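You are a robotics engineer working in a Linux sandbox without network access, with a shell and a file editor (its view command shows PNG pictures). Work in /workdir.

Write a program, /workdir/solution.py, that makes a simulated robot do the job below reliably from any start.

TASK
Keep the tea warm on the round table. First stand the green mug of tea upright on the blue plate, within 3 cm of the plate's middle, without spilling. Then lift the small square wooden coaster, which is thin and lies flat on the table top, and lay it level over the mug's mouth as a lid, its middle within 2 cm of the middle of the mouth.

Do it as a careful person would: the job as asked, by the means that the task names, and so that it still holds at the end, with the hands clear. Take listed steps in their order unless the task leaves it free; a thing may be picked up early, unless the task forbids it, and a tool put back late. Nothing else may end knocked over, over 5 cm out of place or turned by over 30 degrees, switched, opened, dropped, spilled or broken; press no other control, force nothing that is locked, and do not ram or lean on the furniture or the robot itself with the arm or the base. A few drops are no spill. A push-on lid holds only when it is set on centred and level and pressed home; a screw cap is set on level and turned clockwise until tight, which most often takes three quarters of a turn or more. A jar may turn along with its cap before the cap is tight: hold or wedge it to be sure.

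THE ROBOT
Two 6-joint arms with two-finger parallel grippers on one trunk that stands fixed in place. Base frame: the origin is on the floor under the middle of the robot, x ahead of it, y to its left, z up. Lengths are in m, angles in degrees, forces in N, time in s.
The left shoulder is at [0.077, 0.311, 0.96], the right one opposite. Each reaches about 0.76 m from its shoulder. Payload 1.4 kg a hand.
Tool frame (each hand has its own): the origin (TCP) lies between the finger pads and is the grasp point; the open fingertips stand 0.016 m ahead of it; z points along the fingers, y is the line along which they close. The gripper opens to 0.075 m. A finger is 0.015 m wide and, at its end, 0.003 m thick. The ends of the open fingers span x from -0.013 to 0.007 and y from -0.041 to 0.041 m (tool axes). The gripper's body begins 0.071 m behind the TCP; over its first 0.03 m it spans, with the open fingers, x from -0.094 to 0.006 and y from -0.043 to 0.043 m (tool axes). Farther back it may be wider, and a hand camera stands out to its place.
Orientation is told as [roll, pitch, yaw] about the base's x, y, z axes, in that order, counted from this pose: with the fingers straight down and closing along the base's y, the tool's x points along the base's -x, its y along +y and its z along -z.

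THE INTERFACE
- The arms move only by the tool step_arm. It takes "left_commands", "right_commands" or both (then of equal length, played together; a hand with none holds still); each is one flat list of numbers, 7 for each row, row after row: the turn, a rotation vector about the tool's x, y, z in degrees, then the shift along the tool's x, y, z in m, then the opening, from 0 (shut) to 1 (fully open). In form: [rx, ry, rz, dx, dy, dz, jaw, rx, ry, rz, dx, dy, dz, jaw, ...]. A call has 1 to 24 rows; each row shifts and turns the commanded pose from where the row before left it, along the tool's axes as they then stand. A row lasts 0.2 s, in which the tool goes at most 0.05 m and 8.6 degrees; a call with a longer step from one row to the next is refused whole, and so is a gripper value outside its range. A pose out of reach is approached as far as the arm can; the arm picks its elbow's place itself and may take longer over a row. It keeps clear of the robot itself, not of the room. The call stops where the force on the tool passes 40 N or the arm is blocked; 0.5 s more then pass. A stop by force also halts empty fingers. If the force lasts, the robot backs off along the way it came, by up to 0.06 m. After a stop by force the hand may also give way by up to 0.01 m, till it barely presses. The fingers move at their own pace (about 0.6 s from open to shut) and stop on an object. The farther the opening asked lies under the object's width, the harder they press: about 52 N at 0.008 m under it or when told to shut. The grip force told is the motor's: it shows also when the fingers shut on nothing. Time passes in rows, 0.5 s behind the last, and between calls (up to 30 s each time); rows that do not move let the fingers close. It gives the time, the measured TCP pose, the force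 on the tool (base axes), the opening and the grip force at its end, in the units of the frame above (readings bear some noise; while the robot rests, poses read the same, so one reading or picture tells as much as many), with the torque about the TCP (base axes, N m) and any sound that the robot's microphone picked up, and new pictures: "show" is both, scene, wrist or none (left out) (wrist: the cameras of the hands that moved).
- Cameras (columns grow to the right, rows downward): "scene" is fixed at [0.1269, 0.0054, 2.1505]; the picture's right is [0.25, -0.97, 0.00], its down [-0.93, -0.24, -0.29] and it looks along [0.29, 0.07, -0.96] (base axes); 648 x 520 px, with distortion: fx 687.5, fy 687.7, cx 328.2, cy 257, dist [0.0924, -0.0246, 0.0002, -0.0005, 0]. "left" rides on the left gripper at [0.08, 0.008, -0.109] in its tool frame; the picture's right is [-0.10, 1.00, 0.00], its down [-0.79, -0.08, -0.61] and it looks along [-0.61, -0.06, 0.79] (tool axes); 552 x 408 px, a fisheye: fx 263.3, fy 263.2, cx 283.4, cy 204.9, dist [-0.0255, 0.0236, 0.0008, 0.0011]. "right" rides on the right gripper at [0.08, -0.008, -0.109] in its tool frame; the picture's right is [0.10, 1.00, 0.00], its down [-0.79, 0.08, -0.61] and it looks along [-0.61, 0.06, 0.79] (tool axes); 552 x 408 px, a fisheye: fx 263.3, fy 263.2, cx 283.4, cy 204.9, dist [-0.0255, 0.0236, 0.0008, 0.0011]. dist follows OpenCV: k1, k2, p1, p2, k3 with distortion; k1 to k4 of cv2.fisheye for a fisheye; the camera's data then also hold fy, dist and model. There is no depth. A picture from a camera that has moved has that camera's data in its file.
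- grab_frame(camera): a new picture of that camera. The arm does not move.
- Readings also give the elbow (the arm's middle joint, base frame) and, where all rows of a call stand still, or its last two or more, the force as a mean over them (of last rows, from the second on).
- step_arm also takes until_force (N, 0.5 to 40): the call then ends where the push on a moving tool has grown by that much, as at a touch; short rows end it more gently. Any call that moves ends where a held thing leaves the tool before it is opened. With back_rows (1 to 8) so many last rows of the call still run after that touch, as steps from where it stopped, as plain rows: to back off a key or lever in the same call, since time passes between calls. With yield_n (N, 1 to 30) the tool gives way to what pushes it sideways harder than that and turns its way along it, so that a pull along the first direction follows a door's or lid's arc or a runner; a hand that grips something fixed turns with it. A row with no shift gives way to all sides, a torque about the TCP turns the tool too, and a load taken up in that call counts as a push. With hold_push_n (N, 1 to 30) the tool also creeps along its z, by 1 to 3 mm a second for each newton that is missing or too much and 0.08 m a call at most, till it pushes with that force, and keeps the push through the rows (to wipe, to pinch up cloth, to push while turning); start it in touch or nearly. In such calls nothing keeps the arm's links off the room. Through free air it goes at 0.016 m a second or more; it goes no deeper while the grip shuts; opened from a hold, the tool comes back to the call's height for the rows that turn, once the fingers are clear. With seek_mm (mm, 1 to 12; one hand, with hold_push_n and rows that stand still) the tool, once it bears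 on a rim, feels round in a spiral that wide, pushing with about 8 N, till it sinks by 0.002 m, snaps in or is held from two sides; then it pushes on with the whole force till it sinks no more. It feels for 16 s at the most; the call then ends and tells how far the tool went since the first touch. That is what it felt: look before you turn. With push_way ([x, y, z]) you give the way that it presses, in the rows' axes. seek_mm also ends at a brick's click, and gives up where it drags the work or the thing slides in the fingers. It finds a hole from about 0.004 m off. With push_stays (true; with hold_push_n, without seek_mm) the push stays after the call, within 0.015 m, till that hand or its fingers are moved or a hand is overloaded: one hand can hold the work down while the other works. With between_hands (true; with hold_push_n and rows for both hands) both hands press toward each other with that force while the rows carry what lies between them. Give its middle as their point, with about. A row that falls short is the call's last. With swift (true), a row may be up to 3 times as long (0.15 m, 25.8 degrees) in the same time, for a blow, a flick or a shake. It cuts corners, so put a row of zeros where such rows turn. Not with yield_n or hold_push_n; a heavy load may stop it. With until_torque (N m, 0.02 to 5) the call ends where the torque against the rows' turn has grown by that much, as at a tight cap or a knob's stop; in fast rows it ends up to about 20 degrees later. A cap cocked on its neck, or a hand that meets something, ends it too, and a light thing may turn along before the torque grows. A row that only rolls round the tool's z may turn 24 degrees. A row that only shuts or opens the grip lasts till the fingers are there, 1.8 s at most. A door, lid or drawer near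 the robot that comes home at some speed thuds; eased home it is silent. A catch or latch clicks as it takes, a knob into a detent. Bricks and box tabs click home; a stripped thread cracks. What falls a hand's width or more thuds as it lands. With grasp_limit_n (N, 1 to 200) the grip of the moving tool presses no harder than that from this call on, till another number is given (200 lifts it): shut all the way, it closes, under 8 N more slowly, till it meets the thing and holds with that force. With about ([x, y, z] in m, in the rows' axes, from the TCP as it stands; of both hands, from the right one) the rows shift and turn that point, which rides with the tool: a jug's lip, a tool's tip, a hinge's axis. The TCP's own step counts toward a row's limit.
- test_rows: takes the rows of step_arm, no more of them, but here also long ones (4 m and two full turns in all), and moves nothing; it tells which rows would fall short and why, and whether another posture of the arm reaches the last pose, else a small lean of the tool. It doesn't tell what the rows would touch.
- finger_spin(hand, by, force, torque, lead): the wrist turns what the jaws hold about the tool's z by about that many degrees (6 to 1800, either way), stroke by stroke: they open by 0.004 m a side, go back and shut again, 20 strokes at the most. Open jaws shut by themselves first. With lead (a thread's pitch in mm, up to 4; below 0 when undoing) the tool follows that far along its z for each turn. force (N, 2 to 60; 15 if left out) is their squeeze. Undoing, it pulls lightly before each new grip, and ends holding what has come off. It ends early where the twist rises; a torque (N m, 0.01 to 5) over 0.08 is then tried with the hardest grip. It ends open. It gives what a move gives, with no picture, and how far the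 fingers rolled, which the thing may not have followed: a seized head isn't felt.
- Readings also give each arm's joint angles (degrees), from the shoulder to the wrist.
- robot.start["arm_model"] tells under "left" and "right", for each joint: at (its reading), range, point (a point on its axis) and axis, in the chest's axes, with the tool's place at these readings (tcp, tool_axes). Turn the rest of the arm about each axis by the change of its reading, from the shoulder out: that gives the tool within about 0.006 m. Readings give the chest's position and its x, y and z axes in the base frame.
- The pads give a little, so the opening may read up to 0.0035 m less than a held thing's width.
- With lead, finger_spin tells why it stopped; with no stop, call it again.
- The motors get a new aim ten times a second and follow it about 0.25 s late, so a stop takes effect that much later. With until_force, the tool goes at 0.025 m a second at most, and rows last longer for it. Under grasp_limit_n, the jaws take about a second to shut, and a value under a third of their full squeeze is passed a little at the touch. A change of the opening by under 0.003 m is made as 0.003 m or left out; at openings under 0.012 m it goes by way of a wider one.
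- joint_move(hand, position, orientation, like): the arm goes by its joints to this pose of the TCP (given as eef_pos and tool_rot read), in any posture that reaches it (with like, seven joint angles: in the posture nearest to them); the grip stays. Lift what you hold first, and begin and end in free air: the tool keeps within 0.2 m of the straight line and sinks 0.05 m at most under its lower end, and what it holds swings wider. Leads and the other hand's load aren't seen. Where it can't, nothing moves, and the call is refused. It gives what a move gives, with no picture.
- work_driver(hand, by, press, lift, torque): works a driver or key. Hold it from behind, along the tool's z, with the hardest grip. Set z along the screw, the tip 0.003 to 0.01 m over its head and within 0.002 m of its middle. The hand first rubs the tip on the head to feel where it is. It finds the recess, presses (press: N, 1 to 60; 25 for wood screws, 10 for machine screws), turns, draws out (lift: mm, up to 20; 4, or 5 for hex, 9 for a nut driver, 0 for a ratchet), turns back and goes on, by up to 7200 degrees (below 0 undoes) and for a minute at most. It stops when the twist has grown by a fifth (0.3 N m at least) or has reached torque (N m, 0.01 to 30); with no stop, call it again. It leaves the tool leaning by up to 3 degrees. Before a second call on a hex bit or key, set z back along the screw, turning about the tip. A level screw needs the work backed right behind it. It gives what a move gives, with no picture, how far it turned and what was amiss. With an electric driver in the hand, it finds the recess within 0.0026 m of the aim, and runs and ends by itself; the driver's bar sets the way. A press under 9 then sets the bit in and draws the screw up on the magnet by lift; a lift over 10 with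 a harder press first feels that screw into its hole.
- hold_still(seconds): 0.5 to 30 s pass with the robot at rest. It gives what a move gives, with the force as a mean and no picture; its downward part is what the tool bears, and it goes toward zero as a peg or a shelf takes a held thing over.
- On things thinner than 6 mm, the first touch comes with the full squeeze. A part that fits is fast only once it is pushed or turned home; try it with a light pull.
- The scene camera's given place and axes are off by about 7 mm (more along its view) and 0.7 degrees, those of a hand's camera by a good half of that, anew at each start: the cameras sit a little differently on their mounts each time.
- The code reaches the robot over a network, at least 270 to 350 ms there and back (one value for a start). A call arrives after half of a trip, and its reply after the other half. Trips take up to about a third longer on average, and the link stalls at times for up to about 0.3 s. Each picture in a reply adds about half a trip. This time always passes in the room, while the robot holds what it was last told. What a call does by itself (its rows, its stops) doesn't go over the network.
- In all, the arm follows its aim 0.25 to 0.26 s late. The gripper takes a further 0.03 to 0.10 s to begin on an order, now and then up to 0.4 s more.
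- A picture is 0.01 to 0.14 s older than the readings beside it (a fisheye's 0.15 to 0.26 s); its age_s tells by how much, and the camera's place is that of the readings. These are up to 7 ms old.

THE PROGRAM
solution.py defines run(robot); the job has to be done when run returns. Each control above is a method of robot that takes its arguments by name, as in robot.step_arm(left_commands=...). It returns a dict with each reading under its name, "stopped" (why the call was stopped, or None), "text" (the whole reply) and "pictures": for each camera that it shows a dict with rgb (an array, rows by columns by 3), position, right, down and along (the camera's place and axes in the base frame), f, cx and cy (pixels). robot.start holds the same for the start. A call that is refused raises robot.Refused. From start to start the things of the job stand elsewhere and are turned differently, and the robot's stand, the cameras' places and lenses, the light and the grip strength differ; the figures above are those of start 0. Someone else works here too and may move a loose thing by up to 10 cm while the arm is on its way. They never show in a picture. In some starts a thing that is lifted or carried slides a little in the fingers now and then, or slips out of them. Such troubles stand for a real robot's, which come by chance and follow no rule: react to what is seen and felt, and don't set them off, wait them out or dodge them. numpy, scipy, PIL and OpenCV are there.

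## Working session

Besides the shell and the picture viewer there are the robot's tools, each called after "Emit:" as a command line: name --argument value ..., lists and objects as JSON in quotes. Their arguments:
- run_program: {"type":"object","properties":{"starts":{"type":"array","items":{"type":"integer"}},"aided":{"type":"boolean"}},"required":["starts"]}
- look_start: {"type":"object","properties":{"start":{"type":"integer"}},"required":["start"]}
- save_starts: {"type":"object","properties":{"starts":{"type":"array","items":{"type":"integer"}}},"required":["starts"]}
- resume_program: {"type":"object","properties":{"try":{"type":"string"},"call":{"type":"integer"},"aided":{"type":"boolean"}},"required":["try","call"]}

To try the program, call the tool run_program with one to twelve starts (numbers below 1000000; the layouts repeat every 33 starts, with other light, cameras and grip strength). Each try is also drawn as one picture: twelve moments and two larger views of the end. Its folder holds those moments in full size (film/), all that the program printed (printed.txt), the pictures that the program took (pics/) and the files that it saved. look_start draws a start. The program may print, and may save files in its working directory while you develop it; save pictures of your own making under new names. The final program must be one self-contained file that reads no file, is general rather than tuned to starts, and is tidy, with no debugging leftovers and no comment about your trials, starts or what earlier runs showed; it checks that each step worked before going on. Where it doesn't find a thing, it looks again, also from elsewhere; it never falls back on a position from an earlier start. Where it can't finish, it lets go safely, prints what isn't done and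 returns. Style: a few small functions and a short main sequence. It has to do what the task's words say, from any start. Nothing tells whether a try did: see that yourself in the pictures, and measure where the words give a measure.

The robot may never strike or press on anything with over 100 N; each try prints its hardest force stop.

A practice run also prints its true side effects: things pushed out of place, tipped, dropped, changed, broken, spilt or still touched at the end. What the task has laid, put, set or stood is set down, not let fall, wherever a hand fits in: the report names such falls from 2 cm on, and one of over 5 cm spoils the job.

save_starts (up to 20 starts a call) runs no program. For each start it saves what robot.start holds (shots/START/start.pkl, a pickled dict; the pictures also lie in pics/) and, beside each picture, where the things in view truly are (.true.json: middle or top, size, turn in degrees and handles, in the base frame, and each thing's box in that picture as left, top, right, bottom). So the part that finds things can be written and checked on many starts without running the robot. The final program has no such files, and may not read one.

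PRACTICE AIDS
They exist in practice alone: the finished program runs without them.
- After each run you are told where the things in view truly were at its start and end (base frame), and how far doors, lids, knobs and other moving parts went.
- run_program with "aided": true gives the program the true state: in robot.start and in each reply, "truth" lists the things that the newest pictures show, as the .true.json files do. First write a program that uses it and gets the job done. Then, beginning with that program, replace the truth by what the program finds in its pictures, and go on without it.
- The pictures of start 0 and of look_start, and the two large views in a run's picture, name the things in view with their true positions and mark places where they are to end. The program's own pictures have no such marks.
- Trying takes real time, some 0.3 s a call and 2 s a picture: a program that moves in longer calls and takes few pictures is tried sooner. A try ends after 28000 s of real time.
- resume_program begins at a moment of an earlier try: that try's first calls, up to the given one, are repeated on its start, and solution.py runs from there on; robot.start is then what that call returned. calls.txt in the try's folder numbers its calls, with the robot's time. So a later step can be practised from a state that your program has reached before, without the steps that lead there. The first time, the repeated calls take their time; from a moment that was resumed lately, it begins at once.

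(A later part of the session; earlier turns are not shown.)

```bash
cd /workdir; cat src/e_plan.py src/f_steps.py
```

```text
# ---------------------------------------------------------------- planning

HEADINGS = np.arange(-180, 180, 5) * DEG
WALL_DIPS, PINCH_DIPS, LID_DIPS = np.arange(25, 50, 3) * DEG, np.arange(0, 17, 4) * DEG, np.arange(0, 7, 2) * DEG
PAD, PAD_FROM_MIDDLE = np.array([-0.0015, 0, 0.009]), 0.053


def wall_grips():
    """The mug in tool axes, for each dip, when its left or right wall is pinched well above the tea."""
    dip = WALL_DIPS[:, None]
    slant = FINGER_WIDTH * np.sin(dip)
    depth = np.minimum(0.027, (0.04 - slant) * np.tan(dip))
    end = vector((depth / np.tan(dip) - slant) / 2, [0.035, -0.035], MUG_HEIGHT - depth)
    return (Pose(end, attitude(0, dip)) @ Pose(-FINGER_END)).inverse()


def corner_grip(heading, roll):
    """The coaster in tool axes when level fingers pinch its corner; heading 0 runs along its diagonal."""
    pad = vector(1, 1, 0) * PAD_FROM_MIDDLE / np.sqrt(2) + Z * COASTER_THICK / 2
    return (Pose(pad, attitude(225 * DEG + heading, 0, roll)) @ Pose(-PAD)).inverse()


def over(place, grip):
    """Tool poses, one for each heading, that have the gripped thing upright at this place."""
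    return Pose(place, turn(Z, HEADINGS)) @ grip.inverse().each()


def wrist_yaw(hand, poses):
    return abs(hand.joints(poses)[0][..., 4])


def mug_comfort(scene, hand, place, grip, ignore=('mug', 'handle')):
    poses = over(place, grip)
    return np.minimum(scene.comfort(hand, poses, ignore=ignore), hand.ease(poses + Z * 0.05))


def plate_middle(scene):
    return scene['plate'].p + Z * PLATE_FLOOR


def delivery(scene, hand):
    """How well the hand could stand the mug on the plate with each grip."""
    return mug_comfort(scene, hand, plate_middle(scene), wall_grips()).max(-1, keepdims=True)


def plan_mug(scene):
    """The hand and its pose to take the mug; if no hand reaches both mug and plate, one to bring it nearer."""
    poses = over(scene['mug'].p, wall_grips())
    take = np.array([mug_comfort(scene, hand, scene['mug'].p, wall_grips(), ['mug']) for hand in scene.hands])
    put = np.array([delivery(scene, hand) for hand in scene.hands])
    both = np.minimum(take, put)
    scores = both if both.max() > min(0.5, put.max() - 0.3) else take
    turned = np.array([wrist_yaw(hand, poses) for hand in scene.hands])
    side, *choice = peak(np.minimum(scores, 1.5) + WALL_DIPS[:, None, None] - 0.5 * turned)
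    if scores[(side, *choice)] < 0:
        raise Setback('the mug or the plate is out of reach')
    return scene.hands[side], poses[tuple(choice)]


def plan_handover(scene, hand):
    """A free place near the plate from which the mug can be brought on."""
    ring = scene['plate'].p + np.vstack([circle(PLATE_RADIUS + gap, 24) for gap in (0.075, 0.11)])
    free = ((scene.inset(ring) > 0.065) & (span(ring - scene['table'].p) > TRAY_RADIUS + 0.09)
            & (span(ring - scene['coaster'].p) > 0.14))
    if not free.any():
        raise Setback('there is no free place for the mug')
    heir = max(scene.hands, key=lambda other: delivery(scene, other).max())
    return max(ring[free], key=lambda place: min(mug_comfort(scene, h, place, hand.grip).max() for h in (hand, heir)))


def plan_mug_place(scene, hand):
    """Where the held mug goes: on the plate, unless another grip or hand would reach that far better."""
    place = plate_middle(scene)
    best = max(delivery(scene, other).max() for other in scene.hands)
    if mug_comfort(scene, hand, place, hand.grip).max() < min(0.2, best - 0.5):
        place = plan_handover(scene, hand)
    scores = mug_comfort(scene, hand, place, hand.grip) - 0.6 * wrist_yaw(hand, over(place, hand.grip))
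    return Pose(place, turn(Z, HEADINGS[scores.argmax()]))


def lid_grip(grip):
    """The point of the held coaster that goes over the mug's axis: a little aside, to let the lower finger in."""
    tip = grip.inverse().place(finger(1, 0)[[0, 2]])
    nearest = tip[span(tip).argmin()]
    aside = np.clip(MUG_RADIUS + 0.009 - span(nearest), 0, 0.009)
    return grip @ Pose(-aside * level(bearing(nearest)))


def dipped(poses, point, dips):
    """Level tool poses with the fingers tipped down about this point of the tool, once for each dip."""
    pivots = poses.place(point)
    return Pose(pivots, turn(np.cross(Z, poses.R[..., 2]), dips)) @ (poses + -pivots)


def lid_poses(scene, hand, grip):
    """Tool poses that have the held coaster on the mug's rim, and how well they suit."""
    poses = dipped(over(scene['mug'].p + Z * MUG_HEIGHT, lid_grip(grip)), PAD + Z * 0.09, LID_DIPS)
    comfort = np.minimum(scene.comfort(hand, poses), hand.ease(poses + (Z * 0.04 - poses.R[..., 2] * 0.03)))
    return poses, np.minimum(comfort, 1.2) + 0.02 * comfort - 5 * LID_DIPS[:, None]


def pinch_poses(scene, hand, grip, coasters):
    """Tool poses that pinch the corners of these coaster poses, and how well they suit."""
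    corners = coasters.each() @ Pose(np.zeros(3), turn(Z, np.arange(4) * 90 * DEG))
    poses = dipped(corners @ grip.inverse(), PAD, PINCH_DIPS)
    back = poses + -0.045 * poses.R[..., 2]
    comfort = np.min([scene.comfort(hand, poses), hand.ease(back), hand.ease(back + Z * 0.08)], axis=0)
    return poses, np.minimum(comfort, 1.5) - abs(PINCH_DIPS - 8 * DEG)[:, None, None]


def pinch_ways(scene):
    """All ways to hold the coaster by a corner, with how well each could lay it on the mug."""
    grips = [corner_grip(heading * DEG, roll * DEG) for heading in np.arange(-75, 76, 7.5) for roll in (90, -90)]
    ways = [(hand, grip, lid_poses(scene, hand, grip)[1].max()) for hand in scene.hands for grip in grips]
    return [way for way in ways if way[2] > 0]


def plan_pinch(scene):
    """The hand, its pose and its grip to pinch the coaster as it lies, or None if it has to be slid first."""
    best = 0.5, None
    for hand, grip, lay in pinch_ways(scene):
        poses, comfort = pinch_poses(scene, hand, grip, scene['coaster'][None])
        score = min(comfort.max(), lay + 0.3) + 0.1 * (comfort.max() + lay)
        if score > best[0]:
            dip, _, corner = peak(comfort)
            best = score, (hand, poses[dip, 0, corner], poses[0, 0, corner].inverse() @ scene['coaster'])
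    return best[1]


def plan_edge(scene):
    """The place on the table's edge to slide the coaster to."""
    coaster, plate = scene['coaster'], scene['plate'].p
    outward = level(np.arange(130, 231, 2) * DEG)
    corner = abs(outward @ coaster.R).sum(-1) / np.sqrt(2)
    inset = np.clip(PAD_FROM_MIDDLE * corner - 0.023, 0.015, 0.026)
    places = scene['table'].p + outward * (TABLE_RADIUS - inset)[:, None]
    pinches = [np.minimum(pinch_poses(scene, hand, grip, Pose(places, coaster.R))[1].max((0, 2)), lay + 0.3)
               for hand, grip, lay in pinch_ways(scene)]
    passing = span(np.linspace(coaster.p, places, 12)[2:] - plate).min(0) - min(0.135, span(coaster.p - plate) - 0.01)
    clear = np.minimum(passing / 0.02, (span(places - plate) - 0.16) / 0.015)
    scores = np.minimum(np.max([0 * clear, *pinches], axis=0), clear.clip(max=1.3))
    best = np.argmax(scores - 2 * span(places - coaster.p))
    if scores[best] < 0.3:
        raise Setback("no place on the table's edge suits the coaster")
    return places[best]


def plan_press(scene, edge):
    """The hand, and its first pose, to slide the coaster to the edge with a fingertip."""
    inward = (scene['table'].p - edge) / span(scene['table'].p - edge)
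    ends = np.array([scene['coaster'].p, edge]) + 0.008 * inward + Z * COASTER_THICK
    dips = np.arange(35, 71, 5)[:, None, None] * DEG
    rolls = np.arange(-90, 91, 45)[:, None] * DEG
    poses = Pose(ends[:, None, None, None], attitude(HEADINGS, dips, rolls)) @ Pose(-FINGER_END)
    scores = np.array([np.minimum(scene.comfort(hand, poses + Z * 0.01, 0), hand.ease(poses + Z * 0.07)).min(0)
                       for hand in scene.hands])
    turned = np.array([wrist_yaw(hand, poses).max(0) for hand in scene.hands])
    side, *choice = peak(np.minimum(scores, 1) - 0.3 * (abs(rolls) + abs(dips - 60 * DEG) + turned))
    if scores[(side, *choice)] < 0.2:
        raise Setback('the coaster is out of reach')
    return scene.hands[side], poses[(0, *choice)]


# ---------------------------------------------------------------- the steps

CARRY_HEIGHT = PLATE_RIM + 0.013
LOOKOUTS = ((0.33, 0.43, 1.03, 20, 58), (0.38, 0.37, 1.08, 35, 55), (0.30, 0.47, 0.99, 35, 55))


def station(hand, x, y, z, heading, dip):
    """A pose on the hand's own side, the fingers turned inward and down by so many degrees."""
    return Pose(vector(x, y * hand.outward, z), attitude(-heading * hand.outward * DEG, dip * DEG))


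def travel(scene, hand, goal):
    """Swing to a pose, as high over the things as they call for."""
    middles, radii, _ = hull(hand.opening)
    if hand.held:
        corners = hand.grip.place(body(hand.held)[0])
        middles, radii = np.vstack([middles, corners]), np.r_[radii, np.zeros(len(corners))]
    ends = Pose(np.array([hand.pose.p, goal.p, goal.p]), np.array([hand.pose.R, goal.R, goal.R]))
    for height in np.arange(TABLE_TOP, TABLE_TOP + 0.26, 0.02):
        stops = ends + np.outer(np.maximum(height - ends.p[:, 2], 0) * [1, 1, 0], Z)
        path = hand.forward(np.linspace(*hand.wanted(stops[:2]), 30)) + hand.error.p
        if (scene.room(path.each().place(middles)) - radii).min() > 0.03:
            break
    hand.trim, hand.load = np.zeros(6), hand.weight
    hand.drive(stops, 0.04)


def calibrate(scene, hand):
    """Find how the camera sits on the hand, from the open fingers seen against the table."""
    travel(scene, hand, station(hand, 0.46, 0.22, 1.0, 15, 76))
    view = hand.picture()
    view.pose = hand.mount
    doubts = {'fingers': doubt(), 'camera': doubt(0.004, 0.004, 0.25, 0.25)}
    poses, support = fit(view, {'fingers': Pose(np.zeros(3))}, doubts, NEAR)
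    if shows(support['fingers']):
        hand.mount = poses['camera']


def steer(scene, hand, goal, anchor, tolerance, pace=0.02):
    """Bring the hand, or the thing it holds, to a pose; with an anchor thing, look after each move."""
    for _ in range(5):
        hand.move(goal @ hand.grip.inverse() if hand.held else goal, pace)
        if anchor:
            scene.look(hand, anchor)
        rest = goal.inverse() @ (scene[hand.held] if hand.held else hand.pose)
        miss = max(np.linalg.norm(rest.p), 0.1 * np.linalg.norm(rotvec(rest.R)))
        if miss < tolerance:
            return
    if miss > 2 * tolerance:
        raise Setback(f'the {hand.side} hand stays {miss * 1000:.0f} mm off its goal')


def pinch(hand, name, grip, thickest):
    """Shut the fingers, make sure that the thing is between them, and take its weight."""
    hand.open(0)
    if not 0.001 < hand.gap < thickest:
        raise Setback(f'the fingers have missed the {name}')
    hand.relax()
    hand.held, hand.grip, hand.taken_at = name, grip, hand.reading
    hand.bear(hand.weight)


def lower(hand, drop):
    """Go down gently until the held thing rests."""
    hand.move(hand.pose + -Z * (drop + (0 if hand.load else 0.004)), 0.006, free=False)
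    if hand.load:
        hand.bear(0.0)
    hand.way_out = Z * 0.06 if hand.held == 'mug' else -0.06 * hand.pose.R[:, 2]


def let_go(hand):
    way_out, hand.way_out, hand.held = hand.way_out, None, None
    hand.relax()
    if hand.gap > 0.001:
        hand.open(GRIP_OPENING)
    hand.move(hand.goal + way_out, 0.015, free=False)


def set_down(scene, hand, goal, anchor, height, tolerance):
    """Bring the held thing over its goal at this height, lower it till it rests there, and let go."""
    steer(scene, hand, goal + Z * height, anchor, 2 * tolerance)
    steer(scene, hand, goal + Z * 0.012, anchor, tolerance)
    for _ in range(3):
        lower(hand, scene[hand.held].p[2] - goal.p[2])
        scene.look(hand, anchor)
        if scene[hand.held].p[2] - goal.p[2] < 0.005:
            break
    scene.things[hand.held], scene.lidded = goal, hand.held == 'coaster'
    let_go(hand)


def put_back(scene):
    """Return the held thing to where it was taken."""
    hand = scene.carrier
    place = hand.true(hand.taken_at)
    travel(scene, hand, place + Z * 0.05)
    hand.move(place + Z * 0.012, 0.01)
    lower(hand, hand.pose.p[2] - place.p[2])
    let_go(hand)


def take_mug(scene):
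    hand, grasp = plan_mug(scene)
    hand.opening = GRIP_OPENING
    travel(scene, hand, grasp + (Z * 0.08 - 0.04 * grasp.R[:, 2]))
    scene.look(hand, 'mug')
    hand.way_out = Z * 0.06
    steer(scene, hand, grasp + Z * 0.045, 'mug', 0.007)
    steer(scene, hand, grasp, 'mug', 0.004)
    pinch(hand, 'mug', grasp.inverse() @ scene['mug'], 0.02)
    steer(scene, hand, scene['mug'] + Z * (TABLE_TOP + CARRY_HEIGHT - scene['mug'].p[2]), 'table', 0.007, 0.01)
    return hand


def move_mug(scene):
    hand = scene.carrier or take_mug(scene)
    goal = plan_mug_place(scene, hand)
    anchor = 'plate' if span(goal.p - scene['plate'].p) < PLATE_RADIUS else 'table'
    set_down(scene, hand, goal, anchor, TABLE_TOP + CARRY_HEIGHT - goal.p[2], 0.006)


def slide_coaster(scene):
    """Press on the coaster with a fingertip and draw it, in ever shorter strokes, part way over the edge."""
    edge = plan_edge(scene)
    hand, touch = plan_press(scene, edge)
    hand.opening = 0
    travel(scene, hand, touch + Z * 0.08)
    scene.look(hand, 'coaster')
    hand.way_out = Z * 0.06
    steer(scene, hand, touch + Z * 0.025, 'coaster', 0.006)
    hand.move(touch, 0.01, free=False)
    hand.bear(-scene.press)
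    scene.press = min(scene.press + 2, HARDEST_PRESS)
    for _ in range(12):
        tip = hand.pose.place(FINGER_END)
        rest = edge - scene['coaster'].p
        if span(rest) < 0.012 and abs(scene.inset(scene['coaster'].p) - scene.inset(edge)) < 0.003:
            break
        if span(tip - scene['coaster'].p) > 0.035:
            raise Setback("the coaster doesn't follow the finger")
        hand.move(hand.goal + rest * min(0.8, 0.06 / span(rest)), 0.012, free=False)
        scene.things['coaster'] += (hand.pose.place(FINGER_END) - tip) * [1, 1, 0]
        scene.look(hand, 'table', loose='coaster')
    let_go(hand)


def take_coaster(scene):
    hand, grasp, grip = plan_pinch(scene)
    back = -0.04 * grasp.R[:, 2]
    hand.opening = GRIP_OPENING
    travel(scene, hand, grasp + back + Z * 0.1)
    scene.look(hand, 'coaster')
    hand.way_out = back
    steer(scene, hand, grasp + back + Z * 0.05, 'coaster', 0.006)
    steer(scene, hand, grasp + back + Z * 0.002, None, 0.005)
    steer(scene, hand, grasp + Z * 0.002, None, 0.003, 0.01)
    pinch(hand, 'coaster', grip, 0.012)
    scene.lidded = False
    hand.move(hand.goal + Z * 0.035, 0.01)
    hand.move(hand.goal + (Z * 0.015 - back * [1, 1, 0]), 0.015)
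    scene.look(hand, 'table')
    return hand


def lay_lid(scene):
    hand = scene.carrier or take_coaster(scene)
    poses, comfort = lid_poses(scene, hand, hand.grip)
    rest = poses[peak(comfort)]
    travel(scene, hand, rest + Z * 0.05)
    scene.look(hand, 'mug')
    set_down(scene, hand, rest @ hand.grip, 'mug', 0.03, 0.004)


def withdraw(scene, lookout):
    """Clear the view: empty hands go off the table, a full one back over where it took its thing."""
    for hand in scene.hands:
        if hand.way_out is not None and not hand.held:
            let_go(hand)
        goal = hand.true(hand.taken_at) + Z * 0.05 if hand.held else station(hand, *lookout)
        if np.linalg.norm(goal.p - hand.goal.p) > 0.001:
            travel(scene, hand, goal)


def next_step(scene):
    """What is to be done next, or None when the job is done."""
    if not scene.plated:
        if scene.lidded:
            raise Setback('the mug has its lid on but stands off the middle of the plate')
        return put_back if scene.held == 'coaster' else move_mug
    if scene.lidded and span(scene['coaster'].p - scene['mug'].p) < 0.017:
        return None
    if scene.held or plan_pinch(scene):
        return lay_lid
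    if scene.lidded:
        raise Setback("the lid lies off the middle and can't be taken again")
    return slide_coaster


def give_up(scene):
    if scene.held:
        with suppress(Setback, scene.robot.Refused):
            put_back(scene)
    with suppress(Setback, scene.robot.Refused):
        withdraw(scene, LOOKOUTS[0])
    print('Not done:', 'the lid on the mug.' if scene.plated else 'the mug on the plate, and the lid on the mug.')


def run(robot):
    scene, setbacks = Scene(robot), 0
    for hand in scene.hands:
        with suppress(Setback, robot.Refused):
            calibrate(scene, hand)
    for _ in range(16):
        try:
            withdraw(scene, LOOKOUTS[setbacks // 2 % len(LOOKOUTS)])
            scene.survey()
            step = next_step(scene)
            if step is None:
                print('Done: the mug stands on the plate with the coaster on it as a lid.')
                return
            step(scene)
        except (Setback, robot.Refused) as trouble:
            setbacks += 1
            print('Setback:', trouble)
    give_up(scene)
```

```bash
cd /workdir; ls runs/018_start12 runs/018_start12/film; cut -c1-260 runs/018_start12/printed.txt | head -90
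```

```text
runs/018_start12:
calls.txt
film
film.png
log.pkl
moves.pkl
pics
printed.txt
solution.py

runs/018_start12/film:
00_0s.png
01_15s.png
02_32s.png
03_54s.png
04_73s.png
05_92s.png
06_111s.png
07_131s.png
08_153s.png
09_172s.png
10_183s.png
11_200s.png
  1 t3 l calibrate/travel/drive [ 458  219 1001] miss [-2 -1  1] F [6.3, -1.7, 2.1] gap 0.0750 trim [0. 0. 0. 0. 0. 0.]  q [-11.4  27.2 -25.  163.1  -1.2   3.7]
   CAL left [-1  0  4] [ 0. -0. -0.] {'fingers': (np.float64(82.5114665446524), np.float64(88.80842358470363))}
  3 t7 r calibrate/travel/drive [ 459 -220  999] miss [-1  0 -1] F [3.4, 1.3, 1.6] gap 0.0750 trim [0. 0. 0. 0. 0. 0.]  q [ 11.5  27.8 -25.3 163.4   0.7  -3.5]
   CAL right [-5 -1  3] [-0.2 -0.   0.1] {'fingers': (np.float64(82.73077420582045), np.float64(89.00203851108839))}
  5 t12 l withdraw/travel/drive [ 331  432 1033] miss [1 2 3] F [0.6, -0.9, 0.0] gap 0.0750 trim [0. 0. 0. 0. 0. 0.]  q [ 33.8  -6.3  10.1 155.1 -25.3  49.1]
  6 t15 r withdraw/travel/drive [ 332 -430 1030] miss [2 0 0] F [3.7, -2.0, 4.0] gap 0.0750 trim [0. 0. 0. 0. 0. 0.]  q [-33.1  -6.1  10.4 154.8  24.8 -48.5]
SURVEY {'table': ([964, -8, 780], 0), 'plate': ([549, -44, 780], 0), 'mug': ([562, 238, 780], -90), 'coaster': ([598, -228, 780], 31)} inset 163 t259/294 p93/93 m40/42 c48/51
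TRUTH {'green mug': ([0.561, 0.208, 0.826], -90.0, 0), 'waffle plate': ([0.546, -0.056, 0.786], -5.0, None), 'wooden coaster': ([0.593, -0.24, 0.783], -60.0, 0)}
  8 t19 l take_mug/travel/drive [536 275 976] miss [-2  0  3] F [-1.7, 0.7, -1.5] gap 0.0400 trim [0. 0. 0. 0. 0. 0.]  q [ -2.6  17.9   1.7 119.3  -1.6   2.1]
   look 009_left mug err [-1 10  8] [-0.5 -4.   1.6] chg [-1 10  8] miss [-3 11 11] [-0.3 -4.1  1.4] t112/192 p46/45 m98/110 c12/19|t111/191 p46/45 m97/109 c11/19  
 10 t22 l steer/move/drive [565 274 909] miss [0 2 1] F [0.7, 0.5, 1.8] gap 0.0400 trim [0. 0. 0. 0. 0. 0.]  q [ -3.8  30.5  -1.1 113.6  -1.6   2.3]
   look 011_left mug err [ 0 11  8] [-0.5 -3.9  1.8] chg [1 1 1] miss [0 3 2] [0.  0.1 0.3] t132/165 p41/41 m106/134 c6/14|t132/164 p41/41 m106/134 c6/14  
 12 t26 l steer/move/drive [564 274 863] miss [-1  1  1] F [0.4, 0.1, 2.8] gap 0.0400 trim [-0.1  0.   0.  -0.1  0.  -0. ]  q [ -3.9  33.8   4.9 104.2  -1.6   2.2]
   look 013_left mug err [ 0 11  8] [-0.5 -3.9  2. ] chg [ 0  0 -1] miss [-1  1  0] [-0.  -0.   0.4] t138/157 p38/38 m72/82 c2/11|t138/157 p38/38 m72/82 c2/11  
 14 t29 l take_mug/pinch/open [564 274 862] miss [0 1 0] F [-0.2, 0.0, 1.9] gap 0.0078 trim [-0.1  0.1 -0.  -0.1 -0.  -0. ]  q [ -4.   33.8   4.9 104.2  -1.4   2.2]
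 15 t30 l take_mug/pinch/relax [564 275 862] miss [0 1 0] F [3.5, -0.1, 0.4] gap 0.0078 trim [0. 0. 0. 0. 0. 0.]  q [ -3.9  33.8   5.  104.2  -1.5   2.2]
 16 t32 l bear/move/drive [565 274 863] miss [1 0 1] F [6.4, -0.5, -3.6] gap 0.0078 trim [0. 0. 0. 0. 0. 0.]  q [ -4.   33.7   5.  103.9  -1.6   2.2]
 17 t34 l steer/move/drive [560 274 891] miss [-4  1 -3] F [-2.2, 0.4, -7.7] gap 0.0078 trim [0. 0. 0. 0. 0. 0.]  q [ -4.   31.1   1.7 110.9  -1.5   2.5]
   look 018_left table err [-4 10  7] [-0.2 -3.8  2.3] chg [-4 -1 -1] miss [-8  0 -4] [0.5 1.  0.4] t151/177 p42/41 c5/14|t150/178 p41/41 c5/14|m66/73|m66/73 held [551 237 810] tilt [ 1.  -0.2] grip [ 54 -36  60] 
 19 t37 l steer/move/drive [566 273 894] miss [0 0 1] F [-7.4, -0.8, -4.2] gap 0.0078 trim [-0.   0.1 -0.3 -0.1 -0.1 -0. ]  q [ -3.7  32.4  -0.8 111.4  -2.1   3. ]
   look 020_left table err [-5  7  7] [-0.2 -3.8  2.2] chg [-1 -3  0] miss [-1 -3  2] [ 0.1  0.1 -0. ] t147/174 p41/41 c4/14|t147/173 p41/41 c4/13|m65/73|m66/73 held [561 235 814] tilt [ 0.2 -0.2] grip [ 54 -36  60] 
 22 t42 l steer/move/drive [579 173 918] miss [0 0 0] F [-0.1, 0.7, -0.6] gap 0.0000 trim [0. 0. 0. 0. 0. 0.]  q [-14.3  34.1  -6.7 110.8   0.3  -2.4]
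Setback: the mug has left the fingers
 23 t43 l withdraw/let_go/relax [579 173 918] miss [0 0 0] F [-0.1, 1.4, 0.4] gap 0.0000 trim [0. 0. 0. 0. 0. 0.]  q [-14.3  34.1  -6.7 110.8   0.3  -2.4]
 24 t45 l let_go/move/drive [579 173 978] miss [0 0 1] F [1.2, -0.1, -4.6] gap 0.0000 trim [0. 0. 0. 0. 0. 0.]  q [-14.3  32.2 -17.6 123.5   0.3  -2.4]
 25 t49 l withdraw/travel/drive [ 331  431 1032] miss [1 1 2] F [0.3, -1.6, 1.1] gap 0.0000 trim [0. 0. 0. 0. 0. 0.]  q [ 30.5  -3.6   8.5 157.  -22.7  49. ]
SURVEY {'table': ([964, -8, 780], 0), 'plate': ([549, -44, 780], 0), 'mug': ([567, 213, 780], -90), 'coaster': ([598, -228, 780], 31)} inset 162 c6/63 p93/93 m39/41 c47/51
TRUTH {'green mug': ([0.566, 0.183, 0.826], -90.0, 0), 'waffle plate': ([0.546, -0.056, 0.786], -5.0, None), 'wooden coaster': ([0.593, -0.24, 0.783], -60.0, 0)}
 27 t53 l take_mug/travel/drive [541 248 973] miss [-1 -1  2] F [-2.7, 0.4, -2.0] gap 0.0400 trim [0. 0. 0. 0. 0. 0.]  q [ -6.6  21.8  -1.9 120.1  -0.9   0.7]
   look 028_left mug err [-1 10  8] [-0.7 -4.   2.1] chg [4 2 1] miss [2 1 2] [-0.6 -0.  -0.7] t120/204 p53/53 m98/113 c16/27|t120/204 p53/53 m99/113 c16/27  
 29 t57 l steer/move/drive [569 248 904] miss [-1  1 -3] F [-5.3, 1.9, 1.0] gap 0.0400 trim [0. 0. 0. 0. 0. 0.]  q [ -7.   30.8   0.4 109.5   0.1   0.5]
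   look 030_left mug err [-1 11  9] [-0.7 -3.8  1.9] chg [0 1 1] miss [-1  2 -1] [ 0.2  0.8 -0.4] t125/155 p44/44 m102/131 c6/16|t126/155 p44/44 m101/131 c7/16  
 31 t60 l steer/move/drive [572 249 864] miss [1 1 2] F [-1.5, 0.0, 1.9] gap 0.0400 trim [-0.  -0.1  0.1 -0.2  0.  -0.1]  q [-6.9 34.   6.4 99.1  0.1  0.1]
   look 032_left mug err [-1 10  9] [-0.7 -3.8  2. ] chg [0 0 0] miss [1 1 2] [-0.2 -0.5  0. ] t143/160 p39/39 m60/82 c3/12|t143/160 p39/39 m60/82 c3/12  
 33 t64 l take_mug/pinch/open [571 249 864] miss [1 1 2] F [-1.5, 0.4, 0.8] gap 0.0077 trim [-0.1 -0.1  0.  -0.1  0.2 -0.2]  q [-7.  34.   6.3 99.2  0.3  0.2]
 34 t65 l take_mug/pinch/relax [571 250 864] miss [0 2 0] F [-1.5, -0.5, -2.0] gap 0.0077 trim [0. 0. 0. 0. 0. 0.]  q [-6.8 33.9  6.4 99.1  0.2  0.3]
 35 t66 l bear/move/drive [572 249 865] miss [0 0 1] F [-1.2, -0.2, -4.8] gap 0.0077 trim [0. 0. 0. 0. 0. 0.]  q [-7.  33.9  6.3 99.   0.2  0.3]
 36 t68 l steer/move/drive [567 249 891] miss [-4  1 -3] F [0.5, -0.4, -7.2] gap 0.0077 trim [0. 0. 0. 0. 0. 0.]  q [ -7.   31.4   3.2 106.    0.2   0.2]
   look 037_left table err [-5  8  8] [-0.4 -3.7  2.5] chg [-4 -2 -1] miss [-7 -1 -5] [0.4 0.9 0.5] t136/160 p43/43 c6/15|t137/160 p43/43 c5/15|m66/75|m66/75 held [556 211 809] tilt [ 1.5 -0.3] grip [ 59 -36  56] 
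 38 t71 l steer/move/drive [570 247 895] miss [-2 -1  1] F [-1.4, -0.6, -2.3] gap 0.0077 trim [-0.1  0.  -0.2 -0.1  0.  -0.1]  q [ -6.8  31.9   1.7 106.1  -0.2   0.8]
   look 039_left table err [-6  7  8] [-0.4 -3.8  2.2] chg [-1 -2  0] miss [-3 -3  1] [ 0.3  0.5 -0.3] t127/153 p42/42 c5/15|t127/152 p42/42 c6/15|m67/75|m66/75 held [563 210 814] tilt [ 1.  -0.3] grip [ 59 -36  56] 
 40 t78 l steer/move/drive [564 -11 892] miss [-2  1 -2] F [-11.9, 6.9, -4.8] gap 0.0077 trim [ 0.   0.1 -0.2 -0.5 -0.1 -0.1]  q [-32.3  51.3 -30.5 118.3   2.6  -4.8]
   look 041_left plate err [-4  8  8] [-1.4 -3.4  1.8] chg [2 1 0] miss [ 0  2 -2] [-0.8  0.9 -0.4] t52/92 p50/55 c22/26|t52/91 p49/55 c22/26|m67/75|m67/75 held [547 -42 811] tilt [0.9 0.5] grip [ 59 -36  55] 
 42 t80 l steer/move/drive [567 -10 880] miss [0 2 1] F [-3.7, 1.8, -1.0] gap 0.0077 trim [ 0.   0.1 -0.3 -0.6 -0.1 -0.1]  q [-32.6  51.8 -28.5 115.6   3.8  -4.7]
   look 043_left plate err [-3  8  8] [-1.5 -3.3  1.7] chg [0 0 0] miss [0 2 1] [ 0.   0.3 -0.1] t49/92 p49/54 c21/24|t49/92 p49/54 c21/24|m68/75|m68/75 held [549 -42 799] tilt [ 0.2 -0. ] grip [ 59 -36  56] 
 44 t83 l lower/move/drive [569 -11 871] miss [ 2 -1  4] F [1.9, -0.7, -0.5] gap 0.0078 trim [-0.1  0.2 -0.2 -0.8 -0.  -0.1]  q [-32.6  52.1 -26.7 112.8   3.8  -4.7]
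 45 t85 l bear/move/drive [569  -9 870] miss [2 1 3] F [-7.9, 4.4, 1.9] gap 0.0078 trim [-0.1  0.2 -0.2 -0.8 -0.  -0.1]  q [-32.5  52.2 -26.8 112.9   4.   -4.5]
   look 046_left plate err [-3  6  9] [-1.8 -3.4  1.7] chg [ 0 -2  1] miss [ 2 -1  5] [-0.2 -0.6 -0. ] t47/89 p49/50 c21/23|t47/89 p49/50 c21/22|m68/75|m68/75 held [552 -44 791] tilt [-0.5  0.4] grip [ 59 -36  56] 
 47 t88 l set_down/let_go/relax [569 -10 872] miss [1 2 1] F [7.4, -5.3, 0.5] gap 0.0077 trim [0. 0. 0. 0. 0. 0.]  q [-32.5  52.  -26.5 112.8   4.1  -4.5]
 48 t90 l set_down/let_go/open [569 -11 872] miss [0 0 0] F [2.3, -1.4, 0.8] gap 0.0397 trim [0. 0. 0. 0. 0. 0.]  q [-32.6  52.  -26.5 112.8   4.1  -4.5]
 49 t92 l let_go/move/drive [568 -11 929] miss [ 0  1 -2] F [3.5, -2.1, -1.2] gap 0.0397 trim [0. 0. 0. 0. 0. 0.]  q [-32.6  50.1 -36.2 124.5   4.   -4.5]
 50 t97 l withdraw/travel/drive [ 332  432 1033] miss [2 2 3] F [0.9, -0.1, 1.1] gap 0.0397 trim [0. 0. 0. 0. 0. 0.]  q [ 30.2  -4.8  10.  155.1 -21.4  48.3]
SURVEY {'table': ([964, -8, 780], 0), 'plate': ([549, -44, 780], 0), 'mug': ([555, -47, 786], -108), 'coaster': ([598, -227, 780], 31)} inset 163 c9/59 p93/92 m35/35 c46/51
TRUTH {'green mug': ([0.547, -0.074, 0.832], -110.0, 0), 'waffle plate': ([0.546, -0.056, 0.786], -5.0, None), 'wooden coaster': ([0.593, -0.24, 0.783], -60.0, 0)}
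 52 t102 r slide_coaster/travel/drive [ 604 -227  884] miss [ 1 -4  1] F [7.2, 1.8, 2.0] gap 0.0000 trim [0. 0. 0. 0. 0. 0.]  q [  7.9  47.7 -28.7 131.   -1.6   2.5]
   look 053_right coaster err [ 3 12  2] [ 0.9 -1.  -0. ] chg [ 3 12  2] miss [5 9 3] [ 0.8 -1.2 -0.1] t122/166 p38/39 m55/77 c61/63|t123/166 p38/39 m56/77 c61/63  
 54 t106 r steer/move/drive [ 604 -225  828] miss [ 2 -1 -1] F [5.8, 1.4, 1.9] gap 0.0000 trim [0. 0. 0. 0. 0. 0.]  q [  7.1  50.8 -20.9 121.3  -1.8   1.5]
   look 055_right coaster err [ 3 13  3] [ 0.9 -1.   0.2] chg [0 1 0] miss [ 1 -1 -2] [-0.   0.1  0.2] t106/121 p40/42 m31/43 c78/78|t106/121 p40/42 m31/43 c78/78  
 56 t109 r slide_coaster/move/drive [ 604 -223  804] miss [1 0 0] F [-0.1, 1.1, 1.5] gap 0.0000 trim [ 0.1 -0.2  0.3 -0.1  0.   0. ]  q [  7.2  52.5 -18.3 116.7  -1.9   1.6]
 57 t111 r bear/move/drive [ 603 -223  803] miss [ 1  0 -1] F [4.9, 1.2, 4.8] gap 0.0000 trim [ 0.1 -0.2  0.3 -0.1  0.   0. ]  q [  7.1  52.5 -18.1 116.6  -1.9   1.6]
 58 t113 r slide_coaster/move/drive [ 558 -253  803] miss [ 5  5 -1] F [7.7, 1.1, 1.5] gap 0.0000 trim [ 0.1 -0.2  0.3 -0.1  0.   0. ]  q [  3.9  41.7   2.3 105.7   0.3  -1.1]
   look 059_right table err [ 3 12  4] [ 1.  -1.2  0.4] chg [ 0 -2  1] miss [5 4 0] [ 0.8 -1.4  0.4] t108/142 p31/38 m23/50 c69/72|t107/142 p33/38 m23/50 c69/72  inset 110.5
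 60 t116 r slide_coaster/move/drive [ 508 -288  803] miss [ 4  4 -1] F [5.4, 1.4, 2.0] gap 0.0000 trim [ 0.1 -0.2  0.3 -0.1  0.   0. ]  q [-0.3 32.7 18.2 99.5  2.2 -4.9]
   look 061_right table err [4 9 5] [ 1.1 -1.4  0.7] chg [ 0 -2  1] miss [4 2 0] [ 0.5 -1.1  0.7] t104/152 p36/39 m46/70 c71/72|t107/152 p36/39 m45/70 c71/72  inset 49.2
 62 t120 r slide_coaster/move/drive [ 486 -304  804] miss [3 4 0] F [-1.7, 1.7, 3.6] gap 0.0000 trim [ 0.1 -0.2  0.3 -0.1  0.   0. ]  q [-2.4 28.8 24.7 96.8  3.1 -6.6]
   look 063_right table err [ 3 11  5] [ 1.  -1.4  0.4] chg [0 1 0] miss [3 5 0] [ 0.4 -1.3  0.2] t90/151 p40/42 m44/66 c66/72|t91/151 p40/42 m45/66 c66/72  inset 25.4
 64 t122 r slide_coaster/move/drive [ 480 -309  804] miss [3 5 0] F [2.6, 1.5, 1.7] gap 0.0000 trim [ 0.1 -0.2  0.3 -0.1  0.   0. ]  q [-3.5 28.2 25.7 97.   4.1 -7.3]
   look 065_right table err [ 3 12  4] [ 1.  -1.5  0. ] chg [0 2 0] miss [3 7 0] [ 0.9 -0.9 -0.2] t90/150 p40/43 m47/67 c67/72|t91/149 p41/43 m48/66 c67/72  inset 18.7
 66 t125 r slide_coaster/move/drive [ 479 -309  803] miss [3 9 0] F [-1.2, 3.8, 2.1] gap 0.0000 trim [ 0.1 -0.2  0.3 -0.1  0.   0. ]  q [-4.1 28.1 25.8 97.1  5.  -8.4]
   look 067_right table err [ 4 15  4] [ 1.  -1.4 -0.2] chg [1 2 0] miss [ 4 10 -1] [ 1.3 -0.8  0.4] t86/148 p42/45 m48/66 c67/72|t86/148 p42/45 m50/66 c68/72  inset 19.4
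 68 t128 r slide_coaster/move/drive [ 477 -316  803] miss [3 6 0] F [5.2, 2.4, 1.5] gap 0.0000 trim [ 0.1 -0.2  0.3 -0.1  0.   0. ]  q [-5.4 28.  25.7 97.8  5.4 -9.4]
   look 069_right table err [ 3 14  4] [ 1.  -1.5 -0.2] chg [-1 -1  0] miss [2 6 0] [ 1.  -0.5  0.2] t83/146 p41/44 m48/66 c68/71|t82/146 p41/44 m47/66 c68/71  inset 13.1
 70 t131 r slide_coaster/let_go/relax [ 477 -316  804] miss [1 1 0] F [-4.9, 1.3, 1.7] gap 0.0000 trim [0. 0. 0. 0. 0. 0.]  q [-5.4 28.1 25.5 97.8  5.6 -9.4]
 71 t133 r let_go/move/drive [ 478 -317  863] miss [2 0 0] F [-2.8, 0.4, -3.1] gap 0.0000 trim [0. 0. 0. 0. 0. 0.]  q [ -5.4  20.9  20.4 109.7   5.2  -9.4]
 72 t136 r withdraw/travel/drive [ 331 -431 1030] miss [ 1 -1  0] F [0.9, 0.3, 0.7] gap 0.0000 trim [0. 0. 0. 0. 0. 0.]  q [-34.9  -4.5   9.5 155.5  23.5 -51. ]
SURVEY {'table': ([964, -8, 780], 0), 'plate': ([549, -44, 780], 0), 'mug': ([555, -47, 786], -108), 'coaster': ([477, -315, 780], 30)} inset 14 c7/46 p92/92 m35/35 c42/51
TRUTH {'green mug': ([0.547, -0.074, 0.832], -110.0, 0), 'waffle plate': ([0.546, -0.056, 0.786], -5.0, None), 'wooden coaster': ([0.472, -0.327, 0.783], -60.0, 0)}
 74 t141 r take_coaster/travel/drive [ 390 -330  895] miss [ 2 -1 -2] F [2.0, -3.0, -0.8] gap 0.0400 trim [0. 0. 0. 0. 0. 0.]  q [-37.5  18.2  51.5  72.7  66.7  39.3]
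   look 075_right coaster err [ 0 10  6] [ 0.4 -1.1  0. ] chg [-3 -4  1] miss [-1 -6  0] [-1.6  0.2  0.1] t62/99 p23/24 m30/45 c59/73|t62/99 p23/24 m30/45 c58/73  
 76 t144 r steer/move/drive [ 389 -332  843] miss [ 1 -3 -3] F [-1.7, -0.1, 3.2] gap 0.0400 trim [0. 0. 0. 0. 0. 0.]  q [-37.1  32.1  53.1  54.8  66.8  42.7]
   look 077_right coaster err [0 9 5] [ 0.4 -1.2 -0.2] chg [ 1 -1 -1] miss [ 2 -5 -3] [-0.5 -0.1 -0.7] t48/96 p18/19 m26/30 c44/46|t47/96 p18/19 m26/30 c44/46  
 78 t147 r steer/move/drive [ 389 -330  846] miss [ 1 -1  0] F [1.4, -1.6, -4.5] gap 0.0400 trim [ 0.1 -0.2  0.2 -0.3  0.1  0.3]  q [-36.6  31.4  53.7  54.2  66.9  43.1]
   look 079_right coaster err [2 9 4] [ 0.6 -1.2 -0.1] chg [ 2  0 -2] miss [ 3  0 -2] [-0.2 -0.2 -0.1] t46/99 p19/19 m30/30 c41/41|t47/99 p19/19 m29/30 c42/41  
 80 t150 r steer/move/drive [ 388 -328  798] miss [0 1 0] F [-1.4, 0.9, 2.6] gap 0.0400 trim [ 0.1 -0.2  0.2 -0.1  0.3  0.2]  q [-36.8  43.8  52.4  43.7  67.1  42.8]
 81 t153 r steer/move/drive [ 419 -307  787] miss [ 0 -1  0] F [-1.3, -0.7, 2.8] gap 0.0400 trim [ 0.  -0.2  0.1  0.1  0.3  0.1]  q [-30.   49.4  49.6  30.7  62.4  53.8]
 82 t155 r take_coaster/pinch/open [ 421 -307  799] miss [ 3 -1 11] F [0.8, 0.5, 2.7] gap 0.0050 trim [ 0.1 -0.2  0.3 -0.2  0.2  0.3]  q [-30.1  49.2  48.8  28.6  65.5  54.1]
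 83 t156 r take_coaster/pinch/relax [ 422 -307  801] miss [ 0 -1  2] F [0.0, 0.9, 0.1] gap 0.0046 trim [0. 0. 0. 0. 0. 0.]  q [-30.3  48.9  48.5  29.   66.3  53.8]
 84 t157 r bear/move/drive [ 422 -306  801] miss [0 0 2] F [1.2, -1.6, 1.9] gap 0.0046 trim [0. 0. 0. 0. 0. 0.]  q [-30.1  48.9  48.6  28.7  66.2  53.9]
 85 t159 r take_coaster/move/drive [ 422 -308  832] miss [ 1 -2 -1] F [1.5, 1.4, -3.5] gap 0.0046 trim [0. 0. 0. 0. 0. 0.]  q [-30.2  40.   50.7  36.1  65.3  53.8]
 86 t161 r take_coaster/move/drive [ 453 -284  849] miss [ 2 -1  0] F [-1.2, -0.8, -1.7] gap 0.0046 trim [ 0.  -0.1  0.1 -0.2  0.1  0.1]  q [-23.7  38.7  48.2  32.9  60.   61.7]
```

```bash
cd /workdir; sed -n 15,30p runs/018_start12/calls.txt | cut -c1-300; tail -12 runs/018_start12/printed.txt | cut -c1-300; grep -l "mug has left" runs/*/printed.txt; ls runs | wc -l
```

```text
15 30.3 s step_arm
16 31.9 s step_arm
17 33.8 s step_arm
18 35.1 s step_arm
19 36.6 s step_arm
20 37.9 s step_arm
21 40.5 s step_arm
22 41.7 s joint_move
23 42.8 s step_arm
24 45.1 s step_arm
25 48.8 s step_arm
26 49.2 s grab_frame
27 53.0 s step_arm
28 54.3 s step_arm
29 56.7 s step_arm
30 58.0 s step_arm
   look 099_right mug err [-3 11  2] [ 0.4 -1.5  1.1] chg [ 0  0 -1] miss [ 1 -1 -1] [-0.2  0.3  0.2] t20/31 p60/64 m50/59|t20/32 p59/64 m52/59|c46/54|c46/54 held [550 -43 890] tilt [ 2.1 -0.6] grip [-41  -1  44] 
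101 t181 r lower/move/drive [525  13 884] miss [1 1 6] F [-3.6, -3.1, 3.2] gap 0.0045 trim [ 0.2 -0.5  0.  -0.1 -0.2 -0.1]  q [ 47.8  54.1  16.6  28.6 -71.3  98.7]
   look 102_right mug err [-3 10  2] [ 0.6 -1.6  1.2] chg [ 1 -1  0] miss [1 0 6] [ 1.  -0.9 -0. ] t16/29 p55/59 m47/50|t16/29 p55/59 m47/50|c51/56|c51/56 held [551 -42 881] tilt [ 1.2 -1.5] grip [-41  -1  44] 
104 t185 r set_down/let_go/relax [526  12 884] miss [0 0 0] F [-3.0, -2.4, 1.7] gap 0.0045 trim [0. 0. 0. 0. 0. 0.]  q [ 47.7  54.1  16.6  28.6 -71.2  98.7]
105 t187 r set_down/let_go/open [526  13 884] miss [0 1 0] F [0.9, 0.3, -0.3] gap 0.0395 trim [0. 0. 0. 0. 0. 0.]  q [ 47.8  54.1  16.7  28.6 -71.2  98.7]
106 t189 r let_go/move/drive [474  34 884] miss [ 3 -2 -2] F [2.4, 2.3, -4.6] gap 0.0395 trim [0. 0. 0. 0. 0. 0.]  q [ 54.9  50.8  21.2  34.1 -78.4 105.8]
108 t197 r withdraw/travel/drive [ 332 -429 1031] miss [2 1 1] F [-0.1, 1.5, -1.2] gap 0.0395 trim [0. 0. 0. 0. 0. 0.]  q [-33.4  -4.2   8.7 155.2  22.9 -47.9]
   look 110_right plate err [2 9 3] [ 0.6 -1.5 -0.2] chg [ 4 -1  2] miss [6 0 3] [-0.6 -0.2 -1.7] t202/293 p41/43 m20/22 c6/5|t202/293 p41/43 m20/22 c6/6  inset 178.6
SURVEY {'table': ([964, -8, 780], 0), 'plate': ([549, -44, 780], 0), 'mug': ([555, -45, 786], -108), 'coaster': ([552, -43, 878], 60)} inset 175 c53/53 p87/92 t202/293 p41/43 m20/22 c6/5 t202/293 p41/43 m20/22 c6/6
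TRUTH {'green mug': ([0.547, -0.075, 0.832], -110.0, 0), 'waffle plate': ([0.546, -0.056, 0.786], -5.0, None), 'wooden coaster': ([0.549, -0.055, 0.881], -121.0, 0)}
Done: the mug stands on the plate with the coaster on it as a lid.
cpu 8 s
runs/017_start18/printed.txt
runs/017_start31/printed.txt
runs/018_start12/printed.txt
runs/018_start31/printed.txt
54
```

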